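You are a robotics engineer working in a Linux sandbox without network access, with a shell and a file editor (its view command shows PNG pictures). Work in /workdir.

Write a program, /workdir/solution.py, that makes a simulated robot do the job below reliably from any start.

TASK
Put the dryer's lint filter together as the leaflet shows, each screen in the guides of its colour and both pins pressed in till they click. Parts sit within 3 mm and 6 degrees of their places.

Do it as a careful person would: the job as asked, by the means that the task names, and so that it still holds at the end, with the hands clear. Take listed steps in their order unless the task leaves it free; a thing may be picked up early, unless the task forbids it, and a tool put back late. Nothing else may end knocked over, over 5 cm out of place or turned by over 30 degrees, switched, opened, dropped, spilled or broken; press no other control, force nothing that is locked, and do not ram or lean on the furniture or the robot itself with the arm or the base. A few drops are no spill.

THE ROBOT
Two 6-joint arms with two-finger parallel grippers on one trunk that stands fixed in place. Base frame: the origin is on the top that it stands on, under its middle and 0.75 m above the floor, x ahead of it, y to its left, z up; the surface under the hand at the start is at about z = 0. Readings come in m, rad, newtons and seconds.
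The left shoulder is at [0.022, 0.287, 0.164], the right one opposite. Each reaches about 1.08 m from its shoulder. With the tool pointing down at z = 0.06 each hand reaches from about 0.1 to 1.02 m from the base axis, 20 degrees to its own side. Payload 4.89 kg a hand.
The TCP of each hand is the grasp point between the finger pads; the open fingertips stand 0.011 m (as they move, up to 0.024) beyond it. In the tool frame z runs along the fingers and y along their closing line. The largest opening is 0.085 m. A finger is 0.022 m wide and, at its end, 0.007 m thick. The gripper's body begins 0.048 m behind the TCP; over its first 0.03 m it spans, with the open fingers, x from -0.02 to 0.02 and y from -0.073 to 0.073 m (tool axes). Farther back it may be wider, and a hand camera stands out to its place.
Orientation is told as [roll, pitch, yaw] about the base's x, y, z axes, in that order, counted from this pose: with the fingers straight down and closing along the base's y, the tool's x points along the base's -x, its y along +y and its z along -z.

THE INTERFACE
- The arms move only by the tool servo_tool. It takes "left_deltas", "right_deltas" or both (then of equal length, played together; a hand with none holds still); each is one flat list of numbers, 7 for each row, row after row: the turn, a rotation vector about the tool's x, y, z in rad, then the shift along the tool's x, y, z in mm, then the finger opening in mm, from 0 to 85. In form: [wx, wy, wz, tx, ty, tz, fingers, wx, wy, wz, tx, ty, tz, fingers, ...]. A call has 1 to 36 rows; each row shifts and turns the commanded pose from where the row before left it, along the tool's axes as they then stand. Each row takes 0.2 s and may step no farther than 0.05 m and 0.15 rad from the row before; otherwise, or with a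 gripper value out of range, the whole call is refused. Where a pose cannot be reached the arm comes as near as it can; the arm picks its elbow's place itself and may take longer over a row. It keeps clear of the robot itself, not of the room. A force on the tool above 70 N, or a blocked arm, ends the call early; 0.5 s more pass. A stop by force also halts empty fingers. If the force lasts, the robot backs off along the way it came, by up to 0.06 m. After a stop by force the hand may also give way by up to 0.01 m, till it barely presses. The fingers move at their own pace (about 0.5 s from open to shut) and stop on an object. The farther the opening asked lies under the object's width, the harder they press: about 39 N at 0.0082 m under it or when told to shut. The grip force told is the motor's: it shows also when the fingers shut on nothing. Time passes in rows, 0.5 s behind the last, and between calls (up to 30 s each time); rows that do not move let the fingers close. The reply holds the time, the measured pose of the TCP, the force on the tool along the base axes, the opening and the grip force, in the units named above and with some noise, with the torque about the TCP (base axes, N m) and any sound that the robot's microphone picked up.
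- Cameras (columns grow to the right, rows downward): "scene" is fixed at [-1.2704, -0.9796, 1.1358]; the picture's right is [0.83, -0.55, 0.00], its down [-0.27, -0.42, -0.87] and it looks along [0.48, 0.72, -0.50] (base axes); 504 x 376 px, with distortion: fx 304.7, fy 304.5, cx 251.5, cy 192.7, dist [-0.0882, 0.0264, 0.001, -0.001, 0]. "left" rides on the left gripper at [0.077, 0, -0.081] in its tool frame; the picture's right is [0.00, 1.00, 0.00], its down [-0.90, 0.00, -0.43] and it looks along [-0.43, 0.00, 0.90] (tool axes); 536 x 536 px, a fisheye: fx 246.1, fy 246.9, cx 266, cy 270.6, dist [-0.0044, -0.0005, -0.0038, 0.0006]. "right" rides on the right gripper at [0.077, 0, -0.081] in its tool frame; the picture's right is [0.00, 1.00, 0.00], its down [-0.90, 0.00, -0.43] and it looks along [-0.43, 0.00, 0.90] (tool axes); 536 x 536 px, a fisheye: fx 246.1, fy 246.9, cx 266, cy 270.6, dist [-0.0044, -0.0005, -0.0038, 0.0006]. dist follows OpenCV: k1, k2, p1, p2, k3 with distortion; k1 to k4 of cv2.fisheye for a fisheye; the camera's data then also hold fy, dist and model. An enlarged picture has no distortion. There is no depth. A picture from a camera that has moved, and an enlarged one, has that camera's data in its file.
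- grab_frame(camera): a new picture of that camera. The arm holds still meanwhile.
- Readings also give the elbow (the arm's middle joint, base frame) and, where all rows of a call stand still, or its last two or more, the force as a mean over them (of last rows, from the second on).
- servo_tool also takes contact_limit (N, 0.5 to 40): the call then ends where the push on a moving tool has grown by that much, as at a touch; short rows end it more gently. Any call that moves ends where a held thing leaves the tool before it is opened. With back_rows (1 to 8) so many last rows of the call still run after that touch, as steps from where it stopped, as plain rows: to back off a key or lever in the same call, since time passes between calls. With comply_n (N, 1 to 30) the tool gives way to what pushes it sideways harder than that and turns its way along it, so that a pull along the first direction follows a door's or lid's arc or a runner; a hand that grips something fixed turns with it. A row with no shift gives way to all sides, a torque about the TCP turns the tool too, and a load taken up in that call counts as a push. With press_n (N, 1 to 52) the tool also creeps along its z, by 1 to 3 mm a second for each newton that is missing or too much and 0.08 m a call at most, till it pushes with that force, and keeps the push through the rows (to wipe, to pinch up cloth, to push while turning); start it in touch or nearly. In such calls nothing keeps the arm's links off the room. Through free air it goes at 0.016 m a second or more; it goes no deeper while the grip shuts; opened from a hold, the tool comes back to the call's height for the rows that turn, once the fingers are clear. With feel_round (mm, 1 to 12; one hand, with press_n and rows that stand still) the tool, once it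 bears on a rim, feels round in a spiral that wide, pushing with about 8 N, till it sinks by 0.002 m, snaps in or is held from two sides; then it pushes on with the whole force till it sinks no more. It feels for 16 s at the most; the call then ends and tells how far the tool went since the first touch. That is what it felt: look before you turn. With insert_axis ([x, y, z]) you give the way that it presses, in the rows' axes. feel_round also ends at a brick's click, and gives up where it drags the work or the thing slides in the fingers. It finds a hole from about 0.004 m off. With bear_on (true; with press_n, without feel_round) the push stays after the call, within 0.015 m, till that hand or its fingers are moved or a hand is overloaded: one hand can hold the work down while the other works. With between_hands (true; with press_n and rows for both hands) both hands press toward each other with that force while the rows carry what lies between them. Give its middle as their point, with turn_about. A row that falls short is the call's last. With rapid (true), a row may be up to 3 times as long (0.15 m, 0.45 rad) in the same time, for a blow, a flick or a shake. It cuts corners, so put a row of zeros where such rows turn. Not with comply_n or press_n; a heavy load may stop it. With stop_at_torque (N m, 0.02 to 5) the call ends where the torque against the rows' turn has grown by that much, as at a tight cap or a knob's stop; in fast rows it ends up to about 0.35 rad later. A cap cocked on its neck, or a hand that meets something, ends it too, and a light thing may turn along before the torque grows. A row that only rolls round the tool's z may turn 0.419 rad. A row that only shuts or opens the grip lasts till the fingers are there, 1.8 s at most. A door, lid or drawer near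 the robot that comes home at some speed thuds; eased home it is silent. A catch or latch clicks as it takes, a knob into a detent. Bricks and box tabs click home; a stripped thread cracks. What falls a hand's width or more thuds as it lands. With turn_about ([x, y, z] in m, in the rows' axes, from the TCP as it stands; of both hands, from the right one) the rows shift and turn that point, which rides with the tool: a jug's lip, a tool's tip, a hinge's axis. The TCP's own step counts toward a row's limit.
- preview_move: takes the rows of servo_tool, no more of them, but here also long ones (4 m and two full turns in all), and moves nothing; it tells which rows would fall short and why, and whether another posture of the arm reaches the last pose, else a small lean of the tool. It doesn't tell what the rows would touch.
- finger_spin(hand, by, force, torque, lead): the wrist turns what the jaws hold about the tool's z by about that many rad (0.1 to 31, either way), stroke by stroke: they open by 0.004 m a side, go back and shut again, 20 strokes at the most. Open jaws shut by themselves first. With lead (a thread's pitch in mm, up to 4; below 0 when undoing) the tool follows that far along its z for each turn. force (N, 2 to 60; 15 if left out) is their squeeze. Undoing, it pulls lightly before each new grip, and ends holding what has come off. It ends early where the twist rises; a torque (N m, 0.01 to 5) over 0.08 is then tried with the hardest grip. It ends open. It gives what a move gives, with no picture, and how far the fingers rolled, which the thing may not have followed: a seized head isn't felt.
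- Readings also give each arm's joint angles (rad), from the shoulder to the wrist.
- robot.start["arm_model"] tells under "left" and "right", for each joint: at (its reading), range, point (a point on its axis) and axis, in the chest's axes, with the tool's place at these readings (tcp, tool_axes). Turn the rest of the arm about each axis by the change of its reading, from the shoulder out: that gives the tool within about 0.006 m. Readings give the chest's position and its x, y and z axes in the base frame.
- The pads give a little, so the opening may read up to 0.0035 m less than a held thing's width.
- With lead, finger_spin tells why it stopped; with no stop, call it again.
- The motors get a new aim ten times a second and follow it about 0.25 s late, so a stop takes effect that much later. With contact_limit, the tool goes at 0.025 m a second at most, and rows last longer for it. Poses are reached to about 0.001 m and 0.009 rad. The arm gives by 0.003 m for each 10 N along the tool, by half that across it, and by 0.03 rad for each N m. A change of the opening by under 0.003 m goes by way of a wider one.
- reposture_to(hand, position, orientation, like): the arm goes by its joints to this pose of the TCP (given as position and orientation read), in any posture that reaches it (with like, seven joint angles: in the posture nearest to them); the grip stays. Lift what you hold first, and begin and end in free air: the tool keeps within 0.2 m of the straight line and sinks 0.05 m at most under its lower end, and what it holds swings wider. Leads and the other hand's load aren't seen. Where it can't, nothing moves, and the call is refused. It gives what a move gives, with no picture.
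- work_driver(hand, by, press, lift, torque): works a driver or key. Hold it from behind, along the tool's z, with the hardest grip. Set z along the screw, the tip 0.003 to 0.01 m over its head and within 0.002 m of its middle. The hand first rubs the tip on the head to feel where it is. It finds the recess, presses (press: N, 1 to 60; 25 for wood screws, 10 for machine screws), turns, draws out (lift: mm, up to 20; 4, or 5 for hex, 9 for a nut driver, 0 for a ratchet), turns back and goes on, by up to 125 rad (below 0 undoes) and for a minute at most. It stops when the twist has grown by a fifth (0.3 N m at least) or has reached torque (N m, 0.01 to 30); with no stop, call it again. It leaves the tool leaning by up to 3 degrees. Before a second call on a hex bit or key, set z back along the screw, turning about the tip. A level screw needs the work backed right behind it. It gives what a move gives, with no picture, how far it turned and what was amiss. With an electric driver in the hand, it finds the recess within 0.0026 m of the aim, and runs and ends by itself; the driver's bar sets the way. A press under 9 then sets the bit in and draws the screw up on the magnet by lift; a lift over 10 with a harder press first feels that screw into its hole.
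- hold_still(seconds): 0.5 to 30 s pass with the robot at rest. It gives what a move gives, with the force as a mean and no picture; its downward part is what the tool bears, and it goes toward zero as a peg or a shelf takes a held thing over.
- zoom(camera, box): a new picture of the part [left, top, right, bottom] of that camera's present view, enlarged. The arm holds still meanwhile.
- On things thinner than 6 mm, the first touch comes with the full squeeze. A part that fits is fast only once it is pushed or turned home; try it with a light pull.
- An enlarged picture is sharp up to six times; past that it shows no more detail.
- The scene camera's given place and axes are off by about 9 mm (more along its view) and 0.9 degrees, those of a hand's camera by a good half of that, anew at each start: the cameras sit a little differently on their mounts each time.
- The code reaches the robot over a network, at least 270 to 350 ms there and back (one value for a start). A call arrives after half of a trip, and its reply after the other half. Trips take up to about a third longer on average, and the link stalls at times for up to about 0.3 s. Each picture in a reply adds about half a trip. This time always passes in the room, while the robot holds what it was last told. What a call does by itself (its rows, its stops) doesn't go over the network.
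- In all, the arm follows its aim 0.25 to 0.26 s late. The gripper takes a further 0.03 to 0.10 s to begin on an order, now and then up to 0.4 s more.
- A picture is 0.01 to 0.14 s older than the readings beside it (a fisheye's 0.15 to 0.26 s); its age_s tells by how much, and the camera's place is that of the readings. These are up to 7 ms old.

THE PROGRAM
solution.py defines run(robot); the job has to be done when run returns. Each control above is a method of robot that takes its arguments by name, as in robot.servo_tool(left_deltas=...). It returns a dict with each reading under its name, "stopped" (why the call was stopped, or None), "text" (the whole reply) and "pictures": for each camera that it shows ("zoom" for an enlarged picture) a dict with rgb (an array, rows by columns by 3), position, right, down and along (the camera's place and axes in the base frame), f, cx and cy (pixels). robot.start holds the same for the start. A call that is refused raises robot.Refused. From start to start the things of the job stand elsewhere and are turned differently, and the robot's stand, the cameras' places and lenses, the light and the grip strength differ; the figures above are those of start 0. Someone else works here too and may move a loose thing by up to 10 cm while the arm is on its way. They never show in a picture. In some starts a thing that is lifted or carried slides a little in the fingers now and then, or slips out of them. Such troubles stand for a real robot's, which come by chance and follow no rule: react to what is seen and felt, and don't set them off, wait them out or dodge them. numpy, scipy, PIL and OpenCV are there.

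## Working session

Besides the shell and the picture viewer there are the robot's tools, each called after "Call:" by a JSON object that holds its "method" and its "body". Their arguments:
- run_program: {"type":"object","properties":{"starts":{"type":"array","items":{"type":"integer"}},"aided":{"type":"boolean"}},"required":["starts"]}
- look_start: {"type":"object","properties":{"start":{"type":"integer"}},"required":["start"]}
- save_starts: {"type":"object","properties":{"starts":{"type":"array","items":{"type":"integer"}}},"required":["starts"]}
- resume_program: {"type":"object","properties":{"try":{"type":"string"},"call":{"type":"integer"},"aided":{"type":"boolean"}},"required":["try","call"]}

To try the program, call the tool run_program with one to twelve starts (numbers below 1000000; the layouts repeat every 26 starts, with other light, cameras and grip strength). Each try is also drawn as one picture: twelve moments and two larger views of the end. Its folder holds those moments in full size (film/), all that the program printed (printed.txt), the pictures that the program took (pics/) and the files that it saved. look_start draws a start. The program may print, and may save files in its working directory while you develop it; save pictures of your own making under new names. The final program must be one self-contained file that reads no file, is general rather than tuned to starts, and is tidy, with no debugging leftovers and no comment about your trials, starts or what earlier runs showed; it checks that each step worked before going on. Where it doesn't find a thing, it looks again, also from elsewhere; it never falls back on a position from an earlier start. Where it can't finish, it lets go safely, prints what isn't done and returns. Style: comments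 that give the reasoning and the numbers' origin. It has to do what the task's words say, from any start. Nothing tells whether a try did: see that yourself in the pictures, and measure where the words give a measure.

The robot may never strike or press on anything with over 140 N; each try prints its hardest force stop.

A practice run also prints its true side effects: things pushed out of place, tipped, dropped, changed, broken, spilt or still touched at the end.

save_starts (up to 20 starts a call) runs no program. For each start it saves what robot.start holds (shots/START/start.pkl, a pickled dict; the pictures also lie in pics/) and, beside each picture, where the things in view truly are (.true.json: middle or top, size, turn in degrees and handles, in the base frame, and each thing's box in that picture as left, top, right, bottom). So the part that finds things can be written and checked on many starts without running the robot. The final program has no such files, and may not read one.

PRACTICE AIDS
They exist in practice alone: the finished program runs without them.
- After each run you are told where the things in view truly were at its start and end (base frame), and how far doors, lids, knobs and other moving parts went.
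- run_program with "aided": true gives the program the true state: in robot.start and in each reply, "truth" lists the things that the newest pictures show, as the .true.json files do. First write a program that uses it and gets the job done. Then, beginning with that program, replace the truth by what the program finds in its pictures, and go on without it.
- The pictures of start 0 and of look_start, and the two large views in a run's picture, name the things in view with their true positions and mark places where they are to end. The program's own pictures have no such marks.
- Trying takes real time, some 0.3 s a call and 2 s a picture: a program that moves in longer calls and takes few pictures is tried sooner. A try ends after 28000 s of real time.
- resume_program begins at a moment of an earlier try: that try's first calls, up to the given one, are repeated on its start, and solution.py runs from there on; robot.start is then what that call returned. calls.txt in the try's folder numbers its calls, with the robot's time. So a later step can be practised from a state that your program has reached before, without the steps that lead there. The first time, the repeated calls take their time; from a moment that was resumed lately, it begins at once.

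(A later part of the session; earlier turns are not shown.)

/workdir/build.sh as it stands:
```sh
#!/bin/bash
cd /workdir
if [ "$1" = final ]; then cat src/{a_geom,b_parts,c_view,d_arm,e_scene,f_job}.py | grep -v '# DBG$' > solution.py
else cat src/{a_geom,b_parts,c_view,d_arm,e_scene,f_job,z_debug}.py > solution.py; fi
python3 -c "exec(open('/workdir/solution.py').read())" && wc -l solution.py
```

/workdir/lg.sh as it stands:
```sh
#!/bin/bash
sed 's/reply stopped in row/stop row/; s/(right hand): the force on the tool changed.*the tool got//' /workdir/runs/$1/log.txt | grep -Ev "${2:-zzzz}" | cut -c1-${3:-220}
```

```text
truly, parts that move: trolley castor turns from 0 (shut) to 360 (open) degrees: 0 at the start, 0 to 0 on the way, 0 at the end; trolley wheel turns from 0 (shut) to 360 (open) degrees: 0 at the start, 0 to 0 on the way, 0 at the end; top white drawer unit drawer slides from 0 (shut) to 475 (open) mm: 0 at the start, 0 to 0 on the way, 0 at the end; second white drawer unit drawer slides from 0 (shut) to 475 (open) mm: 0 at the start, 0 to 0 on the way, 0 at the end; right white cupboard door turns from 0 (shut) to 108 (open) degrees: 0 at the start, 0 to 0 on the way, 0 at the end; trolley castor turns from 0 (shut) to 360 (open) degrees: 0 at the start, 0 to 0 on the way, 0 at the end; trolley wheel turns from 0 (shut) to 360 (open) degrees: 0 at the start, 0 to 0 on the way, 0 at the end; trolley castor turns from 0 (shut) to 360 (open) degrees: 0 at the start, 0 to 0 on the way, 0 at the end
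the filter is together

start 1071: the program ran to its end; ended at 1108 s after 937 calls; force stops 0; side effects: none; picture: runs/037_start1071/film.png
truly, at the start (base frame, m): filter housing middle [0.22, 0.013, 0.026], turned 49.0 degrees; orange mesh screen middle [0.378, 0.199, 0.039], turned -91.0 degrees; green mesh screen middle [0.38, 0.309, 0.039], turned -91.0 degrees; purple mesh screen middle [0.379, 0.254, 0.039], turned -91.0 degrees; filter foam block middle [0.265, 0.321, 0.038], turned -91.0 degrees; filter foam block middle [0.025, 0.188, 0.03], turned -2.0 degrees; seal frame middle [0.251, -0.273, 0.023], turned -89.0 degrees; filter cover middle [0.381, -0.272, 0.032], turned -89.0 degrees; locking pin middle [0.362, 0.344, 0.02], turned -159.0 degrees; locking pin middle [0.223, 0.273, 0.03], turned -39.0 degrees; lint filter leaflet middle [0.563, 0.011, 0.133], turned -88.0 degrees; lint filter parts board middle [0.324, 0.255, 0.017], turned -91.0 degrees; cream trolley middle [0.488, 0.525, 0.382], turned -90.0 degrees; trolley castor middle [0.307, 0.433, 0.028], turned to 0.0 degrees (shut 0.0, open 360.0); trolley wheel middle [0.302, 0.433, 0.015], turned to 0.0 degrees (shut 0.0, open 360.0); lint filter fittings board middle [0.315, -0.273, 0.01], turned -89.0 degrees
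truly, at the end (base frame, m): filter housing middle [0.218, 0.012, 0.026], turned 49.0 degrees; orange mesh screen middle [0.179, -0.032, 0.038], turned 49.0 degrees; green mesh screen middle [0.218, 0.013, 0.038], turned -131.0 degrees; purple mesh screen middle [0.258, 0.057, 0.038], turned -131.0 degrees; filter foam block middle [0.238, 0.036, 0.037], turned -131.0 degrees; filter foam block middle [0.199, -0.01, 0.037], turned 49.0 degrees; seal frame middle [0.217, 0.012, 0.043], turned 49.0 degrees; filter cover middle [0.219, 0.013, 0.07], turned 49.0 degrees; locking pin middle [0.287, 0.093, 0.048], turned 170.0 degrees; locking pin middle [0.149, -0.068, 0.05], turned 52.0 degrees; lint filter parts board middle [0.324, 0.255, 0.017], turned -91.0 degrees; lint filter leaflet middle [0.563, 0.011, 0.133], turned -88.0 degrees; trolley castor middle [0.307, 0.433, 0.028], turned to 0.0 degrees (shut 0.0, open 360.0); lint filter fittings board middle [0.315, -0.273, 0.01], turned -89.0 degrees; trolley wheel middle [0.302, 0.433, 0.015], turned to 0.0 degrees (shut 0.0, open 360.0); top white drawer unit drawer middle [0.169, -0.17, -0.111], slid to 0.0 (shut 0.0, open 0.475)
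truly, parts that move: trolley castor turns from 0 (shut) to 360 (open) degrees: 0 at the start, 0 to 0 on the way, 0 at the end; trolley wheel turns from 0 (shut) to 360 (open) degrees: 0 at the start, 0 to 0 on the way, 0 at the end; top white drawer unit drawer slides from 0 (shut) to 475 (open) mm: 0 at the start, 0 to 0 on the way, 0 at the end; second white drawer unit drawer slides from 0 (shut) to 475 (open) mm: 0 at the start, 0 to 0 on the way, 0 at the end; right white cupboard door turns from 0 (shut) to 108 (open) degrees: 0 at the start, 0 to 0 on the way, 0 at the end; trolley castor turns from 0 (shut) to 360 (open) degrees: 0 at the start, 0 to 0 on the way, 0 at the end; trolley wheel turns from 0 (shut) to 360 (open) degrees: 0 at the start, 0 to 0 on the way, 0 at the end; trolley castor turns from 0 (shut) to 360 (open) degrees: 0 at the start, 0 to 0 on the way, 0 at the end
the hand didn't arrive (stopped in row 1 (right hand): the held thing left the tool; the commanded pose is now the measured one); looking again
the cover slipped out of the fingers; looking again
the hand didn't arrive (stopped in row 1 (right hand): the held thing left the tool; the commanded pose is now the measured one); looking again
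the pin was laid down for a better grasp; looking again
the filter is together

start 1072: the program ran to its end; ended at 659 s after 467 calls; force stops 0; side effects: none; picture: runs/037_start1072/film.png
truly, at the start (base frame, m): filter housing middle [0.29, 0.018, 0.026], turned -90.0 degrees; orange mesh screen middle [0.365, 0.198, 0.039], turned -90.0 degrees; green mesh screen middle [0.365, 0.308, 0.039], turned -90.0 degrees; purple mesh screen middle [0.365, 0.253, 0.039], turned -90.0 degrees; filter foam block middle [0.284, 0.335, 0.038], turned -21.0 degrees; filter foam block middle [0.161, 0.175, 0.016], turned 34.0 degrees; seal frame middle [0.261, -0.254, 0.023], turned -90.0 degrees; filter cover middle [0.391, -0.254, 0.032], turned -90.0 degrees; locking pin middle [0.326, 0.17, 0.028], turned -77.0 degrees; locking pin middle [0.205, -0.071, 0.02], turned 72.0 degrees; lint filter leaflet middle [0.56, 0.018, 0.133], turned -90.0 degrees; lint filter parts board middle [0.31, 0.253, 0.017], turned -90.0 degrees; cream trolley middle [0.488, 0.525, 0.382], turned -90.0 degrees; trolley castor middle [0.307, 0.433, 0.028], turned to 0.0 degrees (shut 0.0, open 360.0); trolley wheel middle [0.302, 0.433, 0.015], turned to 0.0 degrees (shut 0.0, open 360.0); lint filter fittings board middle [0.325, -0.254, 0.01], turned -90.0 degrees
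truly, at the end (base frame, m): filter housing middle [0.291, 0.018, 0.026], turned -91.0 degrees; orange mesh screen middle [0.292, 0.078, 0.038], turned -91.0 degrees; green mesh screen middle [0.291, 0.018, 0.038], turned -91.0 degrees; purple mesh screen middle [0.291, -0.042, 0.038], turned 89.0 degrees; filter foam block middle [0.29, -0.011, 0.037], turned 89.0 degrees; filter foam block middle [0.292, 0.047, 0.037], turned 89.0 degrees; seal frame middle [0.292, 0.017, 0.043], turned 89.0 degrees; filter cover middle [0.291, 0.018, 0.07], turned 89.0 degrees; locking pin middle [0.289, -0.088, 0.048], turned -8.0 degrees; locking pin middle [0.293, 0.124, 0.048], turned -171.0 degrees; lint filter fittings board middle [0.325, -0.254, 0.01], turned -90.0 degrees; lint filter leaflet middle [0.56, 0.018, 0.133], turned -90.0 degrees; top white drawer unit drawer middle [0.169, -0.17, -0.111], slid to 0.0 (shut 0.0, open 0.475); lint filter parts board middle [0.31, 0.253, 0.017], turned -90.0 degrees
truly, parts that move: trolley castor turns from 0 (shut) to 360 (open) degrees: 0 at the start, 0 to 0 on the way, 0 at the end; trolley wheel turns from 0 (shut) to 360 (open) degrees: 0 at the start, 0 to 0 on the way, 0 at the end; top white drawer unit drawer slides from 0 (shut) to 475 (open) mm: 0 at the start, 0 to 0 on the way, 0 at the end; trolley wheel turns from 0 (shut) to 360 (open) degrees: 0 at the start, 0 to 0 on the way, 0 at the end; trolley wheel turns from 0 (shut) to 360 (open) degrees: 0 at the start, 0 to 0 on the way, 0 at the end; right white cupboard door turns from 0 (shut) to 108 (open) degrees: 0 at the start, 0 to 0 on the way, 0 at the end; second white drawer unit drawer slides from 0 (shut) to 475 (open) mm: 0 at the start, 0 to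 0 on the way, 0 at the end; trolley castor turns from 0 (shut) to 360 (open) degrees: 0 at the start, 0 to 0 on the way, 0 at the end
the filter is together

start 1073: the program ran to its end; ended at 696 s after 515 calls; force stops 0; side effects: none; picture: runs/037_start1073/film.png
truly, at the start (base frame, m): filter housing middle [0.22, -0.055, 0.026], turned 161.0 degrees; orange mesh screen middle [0.365, 0.148, 0.039], turned -90.0 degrees; green mesh screen middle [0.365, 0.258, 0.039], turned -90.0 degrees; purple mesh screen middle [0.365, 0.203, 0.039], turned -90.0 degrees; filter foam block middle [0.169, 0.292, 0.034], turned 57.0 degrees; filter foam block middle [0.202, 0.194, 0.038], turned 38.0 degrees; seal frame middle [0.261, -0.304, 0.023], turned -90.0 degrees; filter cover middle [0.391, -0.304, 0.032], turned -90.0 degrees; locking pin middle [0.446, 0.239, 0.02], turned -82.0 degrees; locking pin middle [0.185, 0.105, 0.02], turned 154.0 degrees; small spray bottle trigger middle [0.57, 0.769, 0.18], turned to -0.0 degrees (shut 0.0, open 20.0); small spray bottle middle [0.58, 0.74, 0.112], turned -70.0 degrees; lint filter leaflet middle [0.56, -0.032, 0.133], turned -90.0 degrees; cream trolley middle [0.488, 0.475, 0.382], turned -90.0 degrees; lint roller middle [0.34, 0.67, 0.026], turned -6.0 degrees; iron plug middle [0.738, 0.84, 0.18], turned -90.0 degrees
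truly, at the end (base frame, m): filter housing middle [0.22, -0.057, 0.026], turned 161.0 degrees; orange mesh screen middle [0.276, -0.077, 0.038], turned -19.0 degrees; purple mesh screen middle [0.163, -0.036, 0.038], turned -19.0 degrees; filter foam block middle [0.191, -0.046, 0.037], turned 161.0 degrees; seal frame middle [0.219, -0.056, 0.043], turned -19.0 degrees; filter cover middle [0.219, -0.057, 0.07], turned 161.0 degrees; locking pin middle [0.12, -0.021, 0.048], turned 7.0 degrees; locking pin middle [0.32, -0.092, 0.048], turned 32.0 degrees; lint filter parts board middle [0.31, 0.202, 0.017], turned -90.0 degrees; top white drawer unit drawer middle [0.169, -0.22, -0.111], slid to 0.0 (shut 0.0, open 0.475); lint filter fittings board middle [0.325, -0.304, 0.01], turned -90.0 degrees; lint filter leaflet middle [0.56, -0.032, 0.133], turned -90.0 degrees
truly, parts that move: small spray bottle trigger turns from 0 (shut) to 20 (open) degrees: -0 at the start, -0 to -0 on the way, -0 at the end; top white drawer unit drawer slides from 0 (shut) to 475 (open) mm: 0 at the start, 0 to 0 on the way, 0 at the end; second white drawer unit drawer slides from 0 (shut) to 475 (open) mm: 0 at the start, 0 to 0 on the way, 0 at the end; trolley castor turns from 0 (shut) to 360 (open) degrees: 0 at the start, 0 to 0 on the way, 0 at the end; trolley wheel turns from 0 (shut) to 360 (open) degrees: 0 at the start, 0 to 0 on the way, 0 at the end; trolley castor turns from 0 (shut) to 360 (open) degrees: 0 at the start, 0 to 0 on the way, 0 at the end; trolley wheel turns from 0 (shut) to 360 (open) degrees: 0 at the start, 0 to 0 on the way, 0 at the end; trolley castor turns from 0 (shut) to 360 (open) degrees: 0 at the start, 0 to 0 on the way, 0 at the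 end
the filter is together

start 1074: the program ran to its end; ended at 611 s after 483 calls; force stops 0; side effects: none; picture: runs/037_start1074/film.png
truly, at the start (base frame, m): filter housing middle [0.183, 0.017, 0.026], turned 115.0 degrees; orange mesh screen middle [0.361, 0.216, 0.039], turned -94.0 degrees; green mesh screen middle [0.368, 0.326, 0.039], turned -94.0 degrees; purple mesh screen middle [0.364, 0.271, 0.039], turned -94.0 degrees; filter foam block middle [0.388, 0.132, 0.03], turned 111.0 degrees; filter foam block middle [0.206, 0.226, 0.038], turned -83.0 degrees; seal frame middle [0.258, -0.271, 0.023], turned -89.0 degrees; filter cover middle [0.388, -0.269, 0.032], turned -89.0 degrees; locking pin middle [0.401, -0.006, 0.02], turned -95.0 degrees; locking pin middle [0.14, 0.283, 0.02], turned 14.0 degrees; lint filter leaflet middle [0.56, 0.018, 0.133], turned -90.0 degrees; lint filter parts board middle [0.309, 0.275, 0.017], turned -94.0 degrees; cream trolley middle [0.488, 0.525, 0.382], turned -90.0 degrees; trolley castor middle [0.307, 0.433, 0.028], turned to 0.0 degrees (shut 0.0, open 360.0); trolley wheel middle [0.302, 0.433, 0.015], turned to 0.0 degrees (shut 0.0, open 360.0); lint filter fittings board middle [0.322, -0.27, 0.01], turned -89.0 degrees
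truly, at the end (base frame, m): filter housing middle [0.183, 0.018, 0.026], turned 116.0 degrees; orange mesh screen middle [0.209, -0.036, 0.038], turned 116.0 degrees; green mesh screen middle [0.183, 0.018, 0.038], turned -64.0 degrees; purple mesh screen middle [0.157, 0.071, 0.038], turned 116.0 degrees; filter foam block middle [0.171, 0.045, 0.037], turned -64.0 degrees; filter foam block middle [0.195, -0.008, 0.037], turned -64.0 degrees; seal frame middle [0.183, 0.018, 0.043], turned -64.0 degrees; filter cover middle [0.182, 0.018, 0.07], turned 116.0 degrees; locking pin middle [0.229, -0.078, 0.048], turned -3.0 degrees; locking pin middle [0.137, 0.113, 0.048], turned -109.0 degrees; lint filter parts board middle [0.309, 0.275, 0.017], turned -93.0 degrees; trolley castor middle [0.307, 0.433, 0.028], turned to 0.0 degrees (shut 0.0, open 360.0); top white drawer unit drawer middle [0.169, -0.17, -0.111], slid to 0.0 (shut 0.0, open 0.475); trolley wheel middle [0.302, 0.433, 0.015], turned to 0.0 degrees (shut 0.0, open 360.0); lint filter leaflet middle [0.56, 0.018, 0.133], turned -90.0 degrees
truly, parts that move: trolley castor turns from 0 (shut) to 360 (open) degrees: 0 at the start, 0 to 0 on the way, 0 at the end; trolley wheel turns from 0 (shut) to 360 (open) degrees: 0 at the start, 0 to 0 on the way, 0 at the end; top white drawer unit drawer slides from 0 (shut) to 475 (open) mm: 0 at the start, 0 to 0 on the way, 0 at the end; second white drawer unit drawer slides from 0 (shut) to 475 (open) mm: 0 at the start, 0 to 0 on the way, 0 at the end; trolley castor turns from 0 (shut) to 360 (open) degrees: 0 at the start, 0 to 0 on the way, 0 at the end; trolley wheel turns from 0 (shut) to 360 (open) degrees: 0 at the start, 0 to 0 on the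 way, 0 at the end; trolley castor turns from 0 (shut) to 360 (open) degrees: 0 at the start, 0 to 0 on the way, 0 at the end; trolley wheel turns from 0 (shut) to 360 (open) degrees: 0 at the start, 0 to 0 on the way, 0 at the end
the filter is together

start 1075: the program ran to its end; ended at 576 s after 446 calls; force stops 0; side effects: none; picture: runs/037_start1075/film.png
truly, at the start (base frame, m): filter housing middle [0.226, -0.045, 0.026], turned -50.0 degrees; orange mesh screen middle [0.365, 0.148, 0.039], turned -90.0 degrees; green mesh screen middle [0.365, 0.258, 0.039], turned -90.0 degrees; purple mesh screen middle [0.365, 0.203, 0.039], turned -90.0 degrees; filter foam block middle [0.271, 0.245, 0.038], turned -118.0 degrees; filter foam block middle [0.05, 0.183, 0.03], turned -43.0 degrees; seal frame middle [0.248, -0.315, 0.023], turned -94.0 degrees; filter cover middle [0.378, -0.323, 0.032], turned -94.0 degrees; locking pin middle [0.444, 0.208, 0.02], turned -27.0 degrees; locking pin middle [0.167, 0.289, 0.02], turned -30.0 degrees; small spray bottle trigger middle [0.57, 0.769, 0.18], turned to -0.0 degrees (shut 0.0, open 20.0); small spray bottle middle [0.58, 0.74, 0.112], turned -70.0 degrees; cream trolley middle [0.488, 0.475, 0.382], turned -90.0 degrees; lint roller middle [0.34, 0.67, 0.026], turned -6.0 degrees; lint filter leaflet middle [0.56, -0.032, 0.133], turned -90.0 degrees; iron plug middle [0.738, 0.84, 0.18], turned -90.0 degrees
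truly, at the end (base frame, m): filter housing middle [0.225, -0.043, 0.026], turned -50.0 degrees; orange mesh screen middle [0.187, 0.003, 0.038], turned -50.0 degrees; purple mesh screen middle [0.264, -0.089, 0.038], turned -50.0 degrees; filter foam block middle [0.245, -0.067, 0.037], turned -50.0 degrees; seal frame middle [0.225, -0.042, 0.043], turned -50.0 degrees; filter cover middle [0.225, -0.043, 0.07], turned -50.0 degrees; locking pin middle [0.157, 0.038, 0.048], turned 45.0 degrees; locking pin middle [0.293, -0.125, 0.048], turned 22.0 degrees; lint filter fittings board middle [0.312, -0.319, 0.01], turned -94.0 degrees; lint filter leaflet middle [0.56, -0.032, 0.133], turned -90.0 degrees; top white drawer unit drawer middle [0.169, -0.22, -0.111], slid to 0.0 (shut 0.0, open 0.475); lint filter parts board middle [0.31, 0.203, 0.017], turned -90.0 degrees
truly, parts that move: small spray bottle trigger turns from 0 (shut) to 20 (open) degrees: -0 at the start, -0 to -0 on the way, -0 at the end; top white drawer unit drawer slides from 0 (shut) to 475 (open) mm: 0 at the start, 0 to 0 on the way, 0 at the end; second white drawer unit drawer slides from 0 (shut) to 475 (open) mm: 0 at the start, 0 to 0 on the way, 0 at the end; trolley castor turns from 0 (shut) to 360 (open) degrees: 0 at the start, 0 to 0 on the way, 0 at the end; trolley wheel turns from 0 (shut) to 360 (open) degrees: 0 at the start, 0 to 0 on the way, 0 at the end; right white cupboard door turns from 0 (shut) to 108 (open) degrees: 0 at the start, 0 to 0 on the way, 0 at the end; trolley castor turns from 0 (shut) to 360 (open) degrees: 0 at the start, 0 to 0 on the way, 0 at the end; trolley wheel turns from 0 (shut) to 360 (open) degrees: 0 at the start, 0 to 0 on the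 way, 0 at the end
the filter is together
```

View /workdir/runs/037_start1064/film.png

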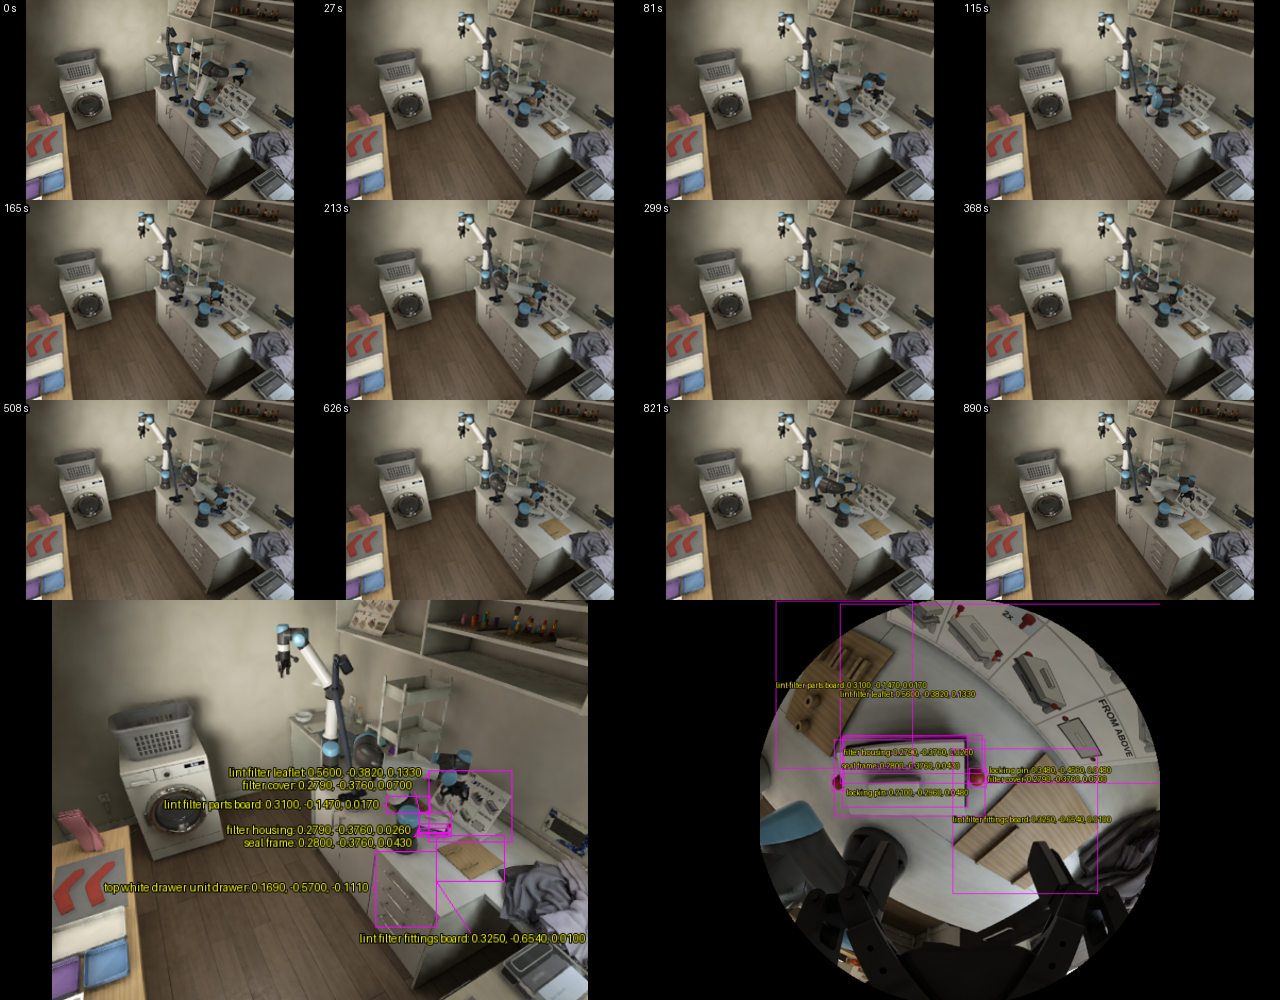

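```bash
cd /workdir; ls runs/037_start1071 runs/037_start1071/pics | tail -22; tail -24 runs/037_start1071/calls.txt | tr '\n' ';'; cat runs/037_start1071/printed.txt
```

```text
921_zoom.json
921_zoom.png
935_zoom.json
935_zoom.png
938_zoom.json
938_zoom.png
950_zoom.json
950_zoom.png
953_zoom.json
953_zoom.png
973_zoom.json
973_zoom.png
974_zoom.json
974_zoom.png
976_zoom.json
976_zoom.png
977_zoom.json
977_zoom.png
991_zoom.json
991_zoom.png
992_zoom.json
992_zoom.png
914 1068.3 s servo_tool;915 1068.9 s preview_move;916 1069.3 s preview_move;917 1073.7 s servo_tool;918 1074.1 s zoom;919 1074.7 s zoom;920 1078.3 s servo_tool;921 1078.7 s zoom;922 1079.3 s zoom;923 1081.6 s servo_tool;924 1083.4 s servo_tool;925 1085.1 s servo_tool;926 1087.3 s servo_tool;927 1090.1 s servo_tool;928 1092.6 s servo_tool;929 1095.1 s servo_tool;930 1096.9 s servo_tool;931 1098.2 s servo_tool;932 1100.0 s servo_tool;933 1100.3 s preview_move;934 1104.7 s servo_tool;935 1105.0 s zoom;936 1106.0 s zoom;937 1107.8 s servo_tool;the hand didn't arrive (stopped in row 1 (right hand): the held thing left the tool; the commanded pose is now the measured one); looking again
the cover slipped out of the fingers; looking again
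the hand didn't arrive (stopped in row 1 (right hand): the held thing left the tool; the commanded pose is now the measured one); looking again
the pin was laid down for a better grasp; looking again
the filter is together
```

```bash
cd /workdir; ./build.sh; grep -h -A1 ' seated pin' runs/0[23]*/log.txt | grep -B1 pressed | grep -v '^--' | cut -c1-110 | awk '{$1="";$2="";$3="";print}' | paste - - | cut -c1-150
```

```text
2007 solution.py
```

Call:
{"method": "run_program", "body": {"starts": [1064,1068,1071]}}

```text
start 1064: the program ran to its end; ended at 807 s after 635 calls; force stops 0; side effects: none; picture: runs/038_start1064/film.png
truly, at the start (base frame, m): filter housing middle [0.278, -0.376, 0.026], turned -49.0 degrees; orange mesh screen middle [0.365, -0.202, 0.039], turned -90.0 degrees; green mesh screen middle [0.365, -0.092, 0.039], turned -90.0 degrees; purple mesh screen middle [0.365, -0.147, 0.039], turned -90.0 degrees; filter foam block middle [0.09, -0.077, 0.03], turned -49.0 degrees; filter foam block middle [0.026, -0.256, 0.03], turned -166.0 degrees; seal frame middle [0.261, -0.654, 0.023], turned -90.0 degrees; filter cover middle [0.391, -0.654, 0.032], turned -90.0 degrees; locking pin middle [0.449, -0.061, 0.02], turned 67.0 degrees; small spray bottle trigger middle [0.57, 0.419, 0.18], turned to -0.0 degrees (shut 0.0, open 20.0); iron plug middle [0.738, 0.49, 0.18], turned -90.0 degrees; small spray bottle middle [0.58, 0.39, 0.112], turned -70.0 degrees; lint filter leaflet middle [0.56, -0.382, 0.133], turned -90.0 degrees; iron cord middle [0.696, 0.539, 0.036]; toy panda middle [0.69, -0.115, 0.05], turned -90.0 degrees; pen pot middle [0.67, 0.31, 0.049], turned -90.0 degrees
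truly, at the end (base frame, m): filter housing middle [0.28, -0.378, 0.026], turned -49.0 degrees; seal frame middle [0.281, -0.378, 0.043], turned 131.0 degrees; filter cover middle [0.28, -0.378, 0.07], turned -49.0 degrees; locking pin middle [0.211, -0.298, 0.048], turned 160.0 degrees; locking pin middle [0.349, -0.458, 0.048], turned -54.0 degrees; lint filter leaflet middle [0.56, -0.382, 0.133], turned -90.0 degrees; lint filter fittings board middle [0.325, -0.654, 0.01], turned -90.0 degrees; lint filter parts board middle [0.31, -0.147, 0.017], turned -90.0 degrees; top white drawer unit drawer middle [0.169, -0.57, -0.111], slid to 0.0 (shut 0.0, open 0.475)
truly, parts that move: small spray bottle trigger turns from 0 (shut) to 20 (open) degrees: -0 at the start, -0 to -0 on the way, -0 at the end; trolley wheel turns from 0 (shut) to 360 (open) degrees: 31.9 at the start, 31.9 to 38.3 on the way, 31.9 at the end; trolley castor turns from 0 (shut) to 360 (open) degrees: -10.2 at the start, -20.9 to 10.9 on the way, -10.2 at the end; top white drawer unit drawer slides from 0 (shut) to 475 (open) mm: 0 at the start, 0 to 0 on the way, 0 at the end; right white cupboard door turns from 0 (shut) to 108 (open) degrees: 0 at the start, 0 to 0 on the way, 0 at the end; second white drawer unit drawer slides from 0 (shut) to 475 (open) mm: 0 at the start, 0 to 0 on the way, 0 at the end; trolley wheel turns from 0 (shut) to 360 (open) degrees: 31.9 at the start, 31.9 to 31.9 on the way, 31.9 at the end; trolley wheel turns from 0 (shut) to 360 (open) degrees: 37.1 at the start, 37.1 to 37.1 on the way, 37.1 at the end
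the hand didn't arrive (stopped in row 1 (right hand): the arm was blocked (arm near the robot's body); the commanded pose is now the measured one); looking again
no way to take the orange screen; looking again
the filter is together

start 1068: the program ran to its end; ended at 730 s after 663 calls; force stops 0; side effects: none; picture: runs/038_start1068/film.png
truly, at the start (base frame, m): filter housing middle [0.227, -0.019, 0.026], turned 167.0 degrees; orange mesh screen middle [0.365, 0.198, 0.039], turned -90.0 degrees; green mesh screen middle [0.365, 0.308, 0.039], turned -90.0 degrees; purple mesh screen middle [0.365, 0.253, 0.039], turned -90.0 degrees; filter foam block middle [0.226, 0.121, 0.03], turned 40.0 degrees; filter foam block middle [0.089, 0.278, 0.03], turned -84.0 degrees; seal frame middle [0.246, -0.259, 0.023], turned -95.0 degrees; filter cover middle [0.376, -0.269, 0.032], turned -95.0 degrees; locking pin middle [0.351, 0.126, 0.02], turned 26.0 degrees; locking pin middle [0.16, 0.215, 0.02], turned -17.0 degrees; lint filter parts board middle [0.31, 0.253, 0.017], turned -90.0 degrees; lint filter leaflet middle [0.561, 0.007, 0.133], turned -90.0 degrees; trolley castor middle [0.307, 0.433, 0.028], turned to 0.0 degrees (shut 0.0, open 360.0); trolley wheel middle [0.302, 0.433, 0.015], turned to 0.0 degrees (shut 0.0, open 360.0); cream trolley middle [0.488, 0.525, 0.382], turned -90.0 degrees; lint filter fittings board middle [0.31, -0.264, 0.01], turned -95.0 degrees
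truly, at the end (base frame, m): filter housing middle [0.226, -0.017, 0.026], turned 167.0 degrees; orange mesh screen middle [0.284, -0.03, 0.038], turned 167.0 degrees; green mesh screen middle [0.226, -0.016, 0.038], turned -13.0 degrees; purple mesh screen middle [0.168, -0.003, 0.038], turned -13.0 degrees; filter foam block middle [0.255, -0.024, 0.037], turned 167.0 degrees; filter foam block middle [0.196, -0.01, 0.037], turned 167.0 degrees; seal frame middle [0.226, -0.016, 0.043], turned -13.0 degrees; filter cover middle [0.226, -0.016, 0.07], turned -13.0 degrees; locking pin middle [0.33, -0.041, 0.048], turned -85.0 degrees; locking pin middle [0.123, 0.007, 0.048], turned 82.0 degrees; lint filter parts board middle [0.31, 0.253, 0.017], turned -90.0 degrees; top white drawer unit drawer middle [0.169, -0.17, -0.111], slid to 0.0 (shut 0.0, open 0.475); lint filter fittings board middle [0.31, -0.264, 0.01], turned -95.0 degrees; lint filter leaflet middle [0.561, 0.007, 0.133], turned -90.0 degrees
truly, parts that move: trolley castor turns from 0 (shut) to 360 (open) degrees: 0 at the start, 0 to 0 on the way, 0 at the end; trolley wheel turns from 0 (shut) to 360 (open) degrees: 0 at the start, 0 to 0 on the way, 0 at the end; top white drawer unit drawer slides from 0 (shut) to 475 (open) mm: 0 at the start, 0 to 0 on the way, 0 at the end; second white drawer unit drawer slides from 0 (shut) to 475 (open) mm: 0 at the start, 0 to 0 on the way, 0 at the end; trolley castor turns from 0 (shut) to 360 (open) degrees: 0 at the start, 0 to 0 on the way, 0 at the end; trolley wheel turns from 0 (shut) to 360 (open) degrees: 0 at the start, 0 to 0 on the way, 0 at the end; trolley castor turns from 0 (shut) to 360 (open) degrees: 0 at the start, 0 to 0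 on the way, 0 at the end; trolley wheel turns from 0 (shut) to 360 (open) degrees: 0 at the start, 0 to 0 on the way, 0 at the end
the filter is together

start 1071: the program ran to its end; ended at 694 s after 498 calls; force stops 0; side effects: none; picture: runs/038_start1071/film.png
truly, at the start (base frame, m): filter housing middle [0.22, 0.013, 0.026], turned 49.0 degrees; orange mesh screen middle [0.378, 0.199, 0.039], turned -91.0 degrees; green mesh screen middle [0.38, 0.309, 0.039], turned -91.0 degrees; purple mesh screen middle [0.379, 0.254, 0.039], turned -91.0 degrees; filter foam block middle [0.265, 0.321, 0.038], turned -91.0 degrees; filter foam block middle [0.025, 0.188, 0.03], turned -2.0 degrees; seal frame middle [0.251, -0.273, 0.023], turned -89.0 degrees; filter cover middle [0.381, -0.272, 0.032], turned -89.0 degrees; locking pin middle [0.362, 0.344, 0.02], turned -159.0 degrees; locking pin middle [0.223, 0.273, 0.03], turned -39.0 degrees; lint filter leaflet middle [0.563, 0.011, 0.133], turned -88.0 degrees; lint filter parts board middle [0.324, 0.255, 0.017], turned -91.0 degrees; cream trolley middle [0.488, 0.525, 0.382], turned -90.0 degrees; trolley castor middle [0.307, 0.433, 0.028], turned to 0.0 degrees (shut 0.0, open 360.0); trolley wheel middle [0.302, 0.433, 0.015], turned to 0.0 degrees (shut 0.0, open 360.0); lint filter fittings board middle [0.315, -0.273, 0.01], turned -89.0 degrees
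truly, at the end (base frame, m): filter housing middle [0.22, 0.013, 0.026], turned 50.0 degrees; orange mesh screen middle [0.181, -0.033, 0.038], turned 49.0 degrees; green mesh screen middle [0.221, 0.012, 0.038], turned -130.0 degrees; purple mesh screen middle [0.259, 0.059, 0.038], turned -130.0 degrees; filter foam block middle [0.24, 0.036, 0.037], turned 50.0 degrees; filter foam block middle [0.201, -0.009, 0.037], turned -130.0 degrees; seal frame middle [0.22, 0.012, 0.043], turned 50.0 degrees; filter cover middle [0.22, 0.013, 0.07], turned -130.0 degrees; locking pin middle [0.289, 0.094, 0.048], turned -31.0 degrees; locking pin middle [0.151, -0.068, 0.048], turned -125.0 degrees; lint filter parts board middle [0.324, 0.255, 0.017], turned -91.0 degrees; lint filter leaflet middle [0.563, 0.011, 0.133], turned -88.0 degrees; trolley castor middle [0.307, 0.433, 0.028], turned to 0.0 degrees (shut 0.0, open 360.0); trolley wheel middle [0.302, 0.433, 0.015], turned to 0.0 degrees (shut 0.0, open 360.0); lint filter fittings board middle [0.315, -0.273, 0.01], turned -89.0 degrees; top white drawer unit drawer middle [0.169, -0.17, -0.111], slid to 0.0 (shut 0.0, open 0.475)
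truly, parts that move: trolley castor turns from 0 (shut) to 360 (open) degrees: 0 at the start, 0 to 0 on the way, 0 at the end; trolley wheel turns from 0 (shut) to 360 (open) degrees: 0 at the start, 0 to 0 on the way, 0 at the end; top white drawer unit drawer slides from 0 (shut) to 475 (open) mm: 0 at the start, 0 to 0 on the way, 0 at the end; second white drawer unit drawer slides from 0 (shut) to 475 (open) mm: 0 at the start, 0 to 0 on the way, 0 at the end; right white cupboard door turns from 0 (shut) to 108 (open) degrees: 0 at the start, 0 to 0 on the way, 0 at the end; trolley castor turns from 0 (shut) to 360 (open) degrees: 0 at the start, 0 to 0 on the way, 0 at the end; trolley wheel turns from 0 (shut) to 360 (open) degrees: 0 at the start, 0 to 0 on the way, 0 at the end; trolley castor turns from 0 (shut) to 360 (open) degrees: 0 at the start, 0 to 0 on the way, 0 at the end
the filter is together
```

```bash
cd /workdir; ./lg.sh 038_start1064 'board|follow|truth|survey' 330 | sed -n 4,48p; grep -l 'blocked' runs/0[23]*/log.txt; grep -h "didn't arrive" runs/0[23]*/printed.txt | grep -v 'held thing' | sort | uniq -c
```

```text
 72.5 v12 c39 plan 5.53 (0.024 <49.4 -233.3 65.1|145.6 -57.6 -71.5> None)
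 87.8 v14 c45 inspect foam block <26.4 -257.2 29.4|0.4 -0.6 -166.4> 0.998 1
 87.8 v14 c47   preview right hand would fall short: row 16, 17, 18 (row 16: the arm would meet the robot's body; short by 0.018 m and 0.0 rad; another posture of the arm reaches the last pose)
 87.8 v14 c48   preview right hand would fall short: row 21, 22, 23 (row 21: the arm would meet the robot's body; short by 0.013 m and 0.0 rad; another posture of the arm reaches the last pose)
 87.8 v14 c49   preview right hand would fall short: row 26, 27, 28 (row 26: the arm would meet the robot's body; short by 0.012 m and 0.0 rad; another posture of the arm reaches the last pose)
 87.8 v14 c55 plan 0.922 (0.024 <24.9 -251.1 57.8|180.0 -15.0 -76.4> None)
 87.8 v14 c56   preview right hand would fall short: row 13, 14, 15 (row 13: the arm would meet the robot's body; short by 0.025 m and 0.0 rad; no clear posture reaches the last pose from here; it does with the tool turned b
 87.8 v14 c57   preview right hand would fall short: row 18, 19, 20 (row 18: the arm would meet the robot's body; short by 0.017 m and 0.0 rad; no clear posture reaches the last pose from here; it does with the tool turned b
 87.8 v14 c58   preview right hand would fall short: row 23, 24, 25 (row 23: the arm would meet the robot's body; short by 0.017 m and 0.0 rad; no clear posture reaches the last pose from here; it does with the tool turned b
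 87.8 v14 c59   preview right hand would fall short: row 23, 24, 25, 26 (row 23: the arm would meet the robot's body; short by 0.022 m and 0.0 rad; no clear posture reaches the last pose from here; it does with the tool turn
 98.3 v15 c63   preview right hand would fall short: row 3 (row 3: the arm would meet the robot's body; short by 0.017 m and 0.0 rad; no clear posture reaches the last pose from here; it does with the tool turned by [0.052, 
 98.3 v15 c64   preview right hand would fall short: row 8, 9, 10 (row 8: the arm would meet the robot's body; short by 0.027 m and 0.0 rad; no clear posture reaches the last pose from here; it does with the tool turned by [
 98.3 v15 c65   preview right hand would fall short: row 12, 13, 14 (row 12: the arm would meet the robot's body; short by 0.022 m and 0.0 rad; no clear posture reaches the last pose from here; it does with the tool turned b
 98.3 v15 c66   preview right hand would fall short: row 18, 19, 20 (row 18: the arm would meet the robot's body; short by 0.025 m and 0.0 rad; no clear posture reaches the last pose from here; it does with the tool turned b
 98.3 v15 c67   preview right hand would fall short: row 20, 21, 22 (row 20: the arm would meet the robot's body; short by 0.006 m and 0.0 rad; no clear posture reaches the last pose from here; it does with the tool turned b
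102.8 v16 c70 inspect foam block <26.3 -256.6 29.8|0.2 -0.4 -166.4> 0.999 1
102.8 v16 c71   preview right hand would fall short: row 2, 3, 4, 5, 6, 7, 8, 9, 10, 11, 12, 13, 14 (row 2: the arm would meet the robot's body; short by 0.018 m and 0.0 rad; another posture of the arm reaches the last pose)
102.8 v16 c72   preview right hand would fall short: row 2, 3, 4, 5, 6, 7, 8, 9, 10, 11, 12, 13, 14, 15, 16, 17 (row 2: the arm would meet the robot's body; short by 0.022 m and 0.0 rad; another posture of the arm reaches th
102.8 v16 c73   preview right hand would fall short: row 2, 3, 4, 5, 6, 7, 8, 9, 10, 11, 12, 13, 14, 15, 16, 17, 18, 19, 20, 21, 22, 23 (row 2: the arm would meet the robot's body; short by 0.022 m and 0.0 rad; another postu
102.8 v16 c76   preview right hand would fall short: row 2, 3, 4, 5, 6, 7, 8, 9, 10, 11, 12, 13, 14 (row 2: the arm would meet the robot's body; short by 0.018 m and 0.0 rad; another posture of the arm reaches the last pose)
102.8 v16 c77   preview right hand would fall short: row 2, 3, 4, 5, 6, 7, 8, 9, 10, 11, 12, 13, 14, 15, 16, 17 (row 2: the arm would meet the robot's body; short by 0.022 m and 0.0 rad; another posture of the arm reaches th
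102.8 v16 c78   preview right hand would fall short: row 2, 3, 4, 5, 6, 7, 8, 9, 10, 11, 12, 13, 14, 15, 16, 17, 18, 19, 20, 21, 22, 23 (row 2: the arm would meet the robot's body; short by 0.022 m and 0.0 rad; another postu
102.8 v16 c79 plan 0.786 (0.024 <24.9 -250.5 58.2|180.0 -15.0 -76.4> None)
118.4 v16 c85 gripped 0.0239 [0.13 0.47 0.09 -0.88 2.77 -0.27]
125.6 v17 c90 hold [-0.36 -0.12 0.36 -0.72 2.65 -0.09] (1 1) 0.0239 
129.2 v19 c93 hold [-0.35 -0.10 0.34 -0.53 2.69 0.02] (1 1) 0.0239 
142.0 v20 c99 lowered 0.736 0 [0.00 0.00] [0.24 -0.12 -0.74 3.09 3.04 3.25]
150.6 v22 c107 seated foam block [-0.72 -0.21 0.48 3.14 -3.05 3.92] 1
150.6 v22 c117   preview right hand would fall short: row 13 (row 13: the arm would meet the robot's body; short by 0.003 m and 0.105 rad; another posture of the arm reaches the last pose)
150.6 v22 c118   preview right hand would fall short: row 13 (row 13: the arm would meet the robot's body; short by 0.003 m and 0.105 rad; another posture of the arm reaches the last pose)
150.6 v22 c120   preview right hand would fall short: row 13 (row 13: the arm would meet the robot's body; short by 0.003 m and 0.105 rad; another posture of the arm reaches the last pose)
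150.6 v22 c121   preview right hand would fall short: row 13 (row 13: the arm would meet the robot's body; short by 0.003 m and 0.105 rad; another posture of the arm reaches the last pose)
150.6 v22 c122 plan 3.67 (0.078 <89.1 -76.8 50.4|-180.0 -0.0 -48.5> None)
165.3 v24 c128 inspect foam block <90.2 -77.2 29.1|-179.9 -0.1 -48.7> 1 1
165.3 v24 c137 plan 3.37 (0.078 <90.2 -77.2 52.6|-180.0 -0.0 -48.7> None)
180.6 v24 c143 gripped 0.0782 [0.85 0.31 -0.04 -3.00 -2.64 0.62]
190.8 v25 c148 hold [0.30 -0.74 -0.21 0.56 1.77 1.47] (1 1) 0.0782 
194.4 v27 c151 hold [0.32 -0.75 -0.23 0.73 1.95 1.45] (1 1) 0.0782 
206.7 v28 c157   stop row 16  <298.2 -398.4 66.0|180.0 0.1 130.5> [-0.60 0.30 0.50] [-0.02 0.00 0.03]
206.7 v28 c157 lowered 5.78 0.004 [0.00 0.00] [-0.51 -0.29 -1.78 3.56 2.08 2.26]
217.4 v30 c165 seated foam block [-0.17 0.04 0.88 -1.60 0.65 1.67] 1
217.4 v30 c166   preview right hand would fall short: row 1, 2, 3, 4, 5, 6, 7, 8 (row 1: the arm would meet the robot's body; short by 0.008 m and 0.0 rad; another posture of the arm reaches the last pose)
217.4 v30 c167   preview right hand would fall short: row 1, 2, 3, 4, 5, 6, 7, 8 (row 1: the arm would meet the robot's body; short by 0.008 m and 0.0 rad; another posture of the arm reaches the last pose)
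217.4 v30 c170   preview right hand would fall short: row 3 (row 3: the arm would meet the robot's body; short by 0.021 m and 0.0 rad; another posture of the arm reaches the last pose)
217.4 v30 c171   preview right hand would fall short: row 1, 2, 3, 4, 5, 6 (row 1: the arm would meet the robot's body; short by 0.008 m and 0.0 rad; another posture of the arm reaches the last pose)
runs/024_start54/log.txt
runs/029_start227/log.txt
runs/029_start357/log.txt
runs/029_start97/log.txt
runs/038_start1064/log.txt
      1 the hand didn't arrive (None); looking again
      1 the hand didn't arrive (stopped in row 1 (right hand): the arm was blocked (arm near the robot's body); the commanded pose is now the measured one); looking again
     74 the hand didn't arrive (test drop); looking again
```

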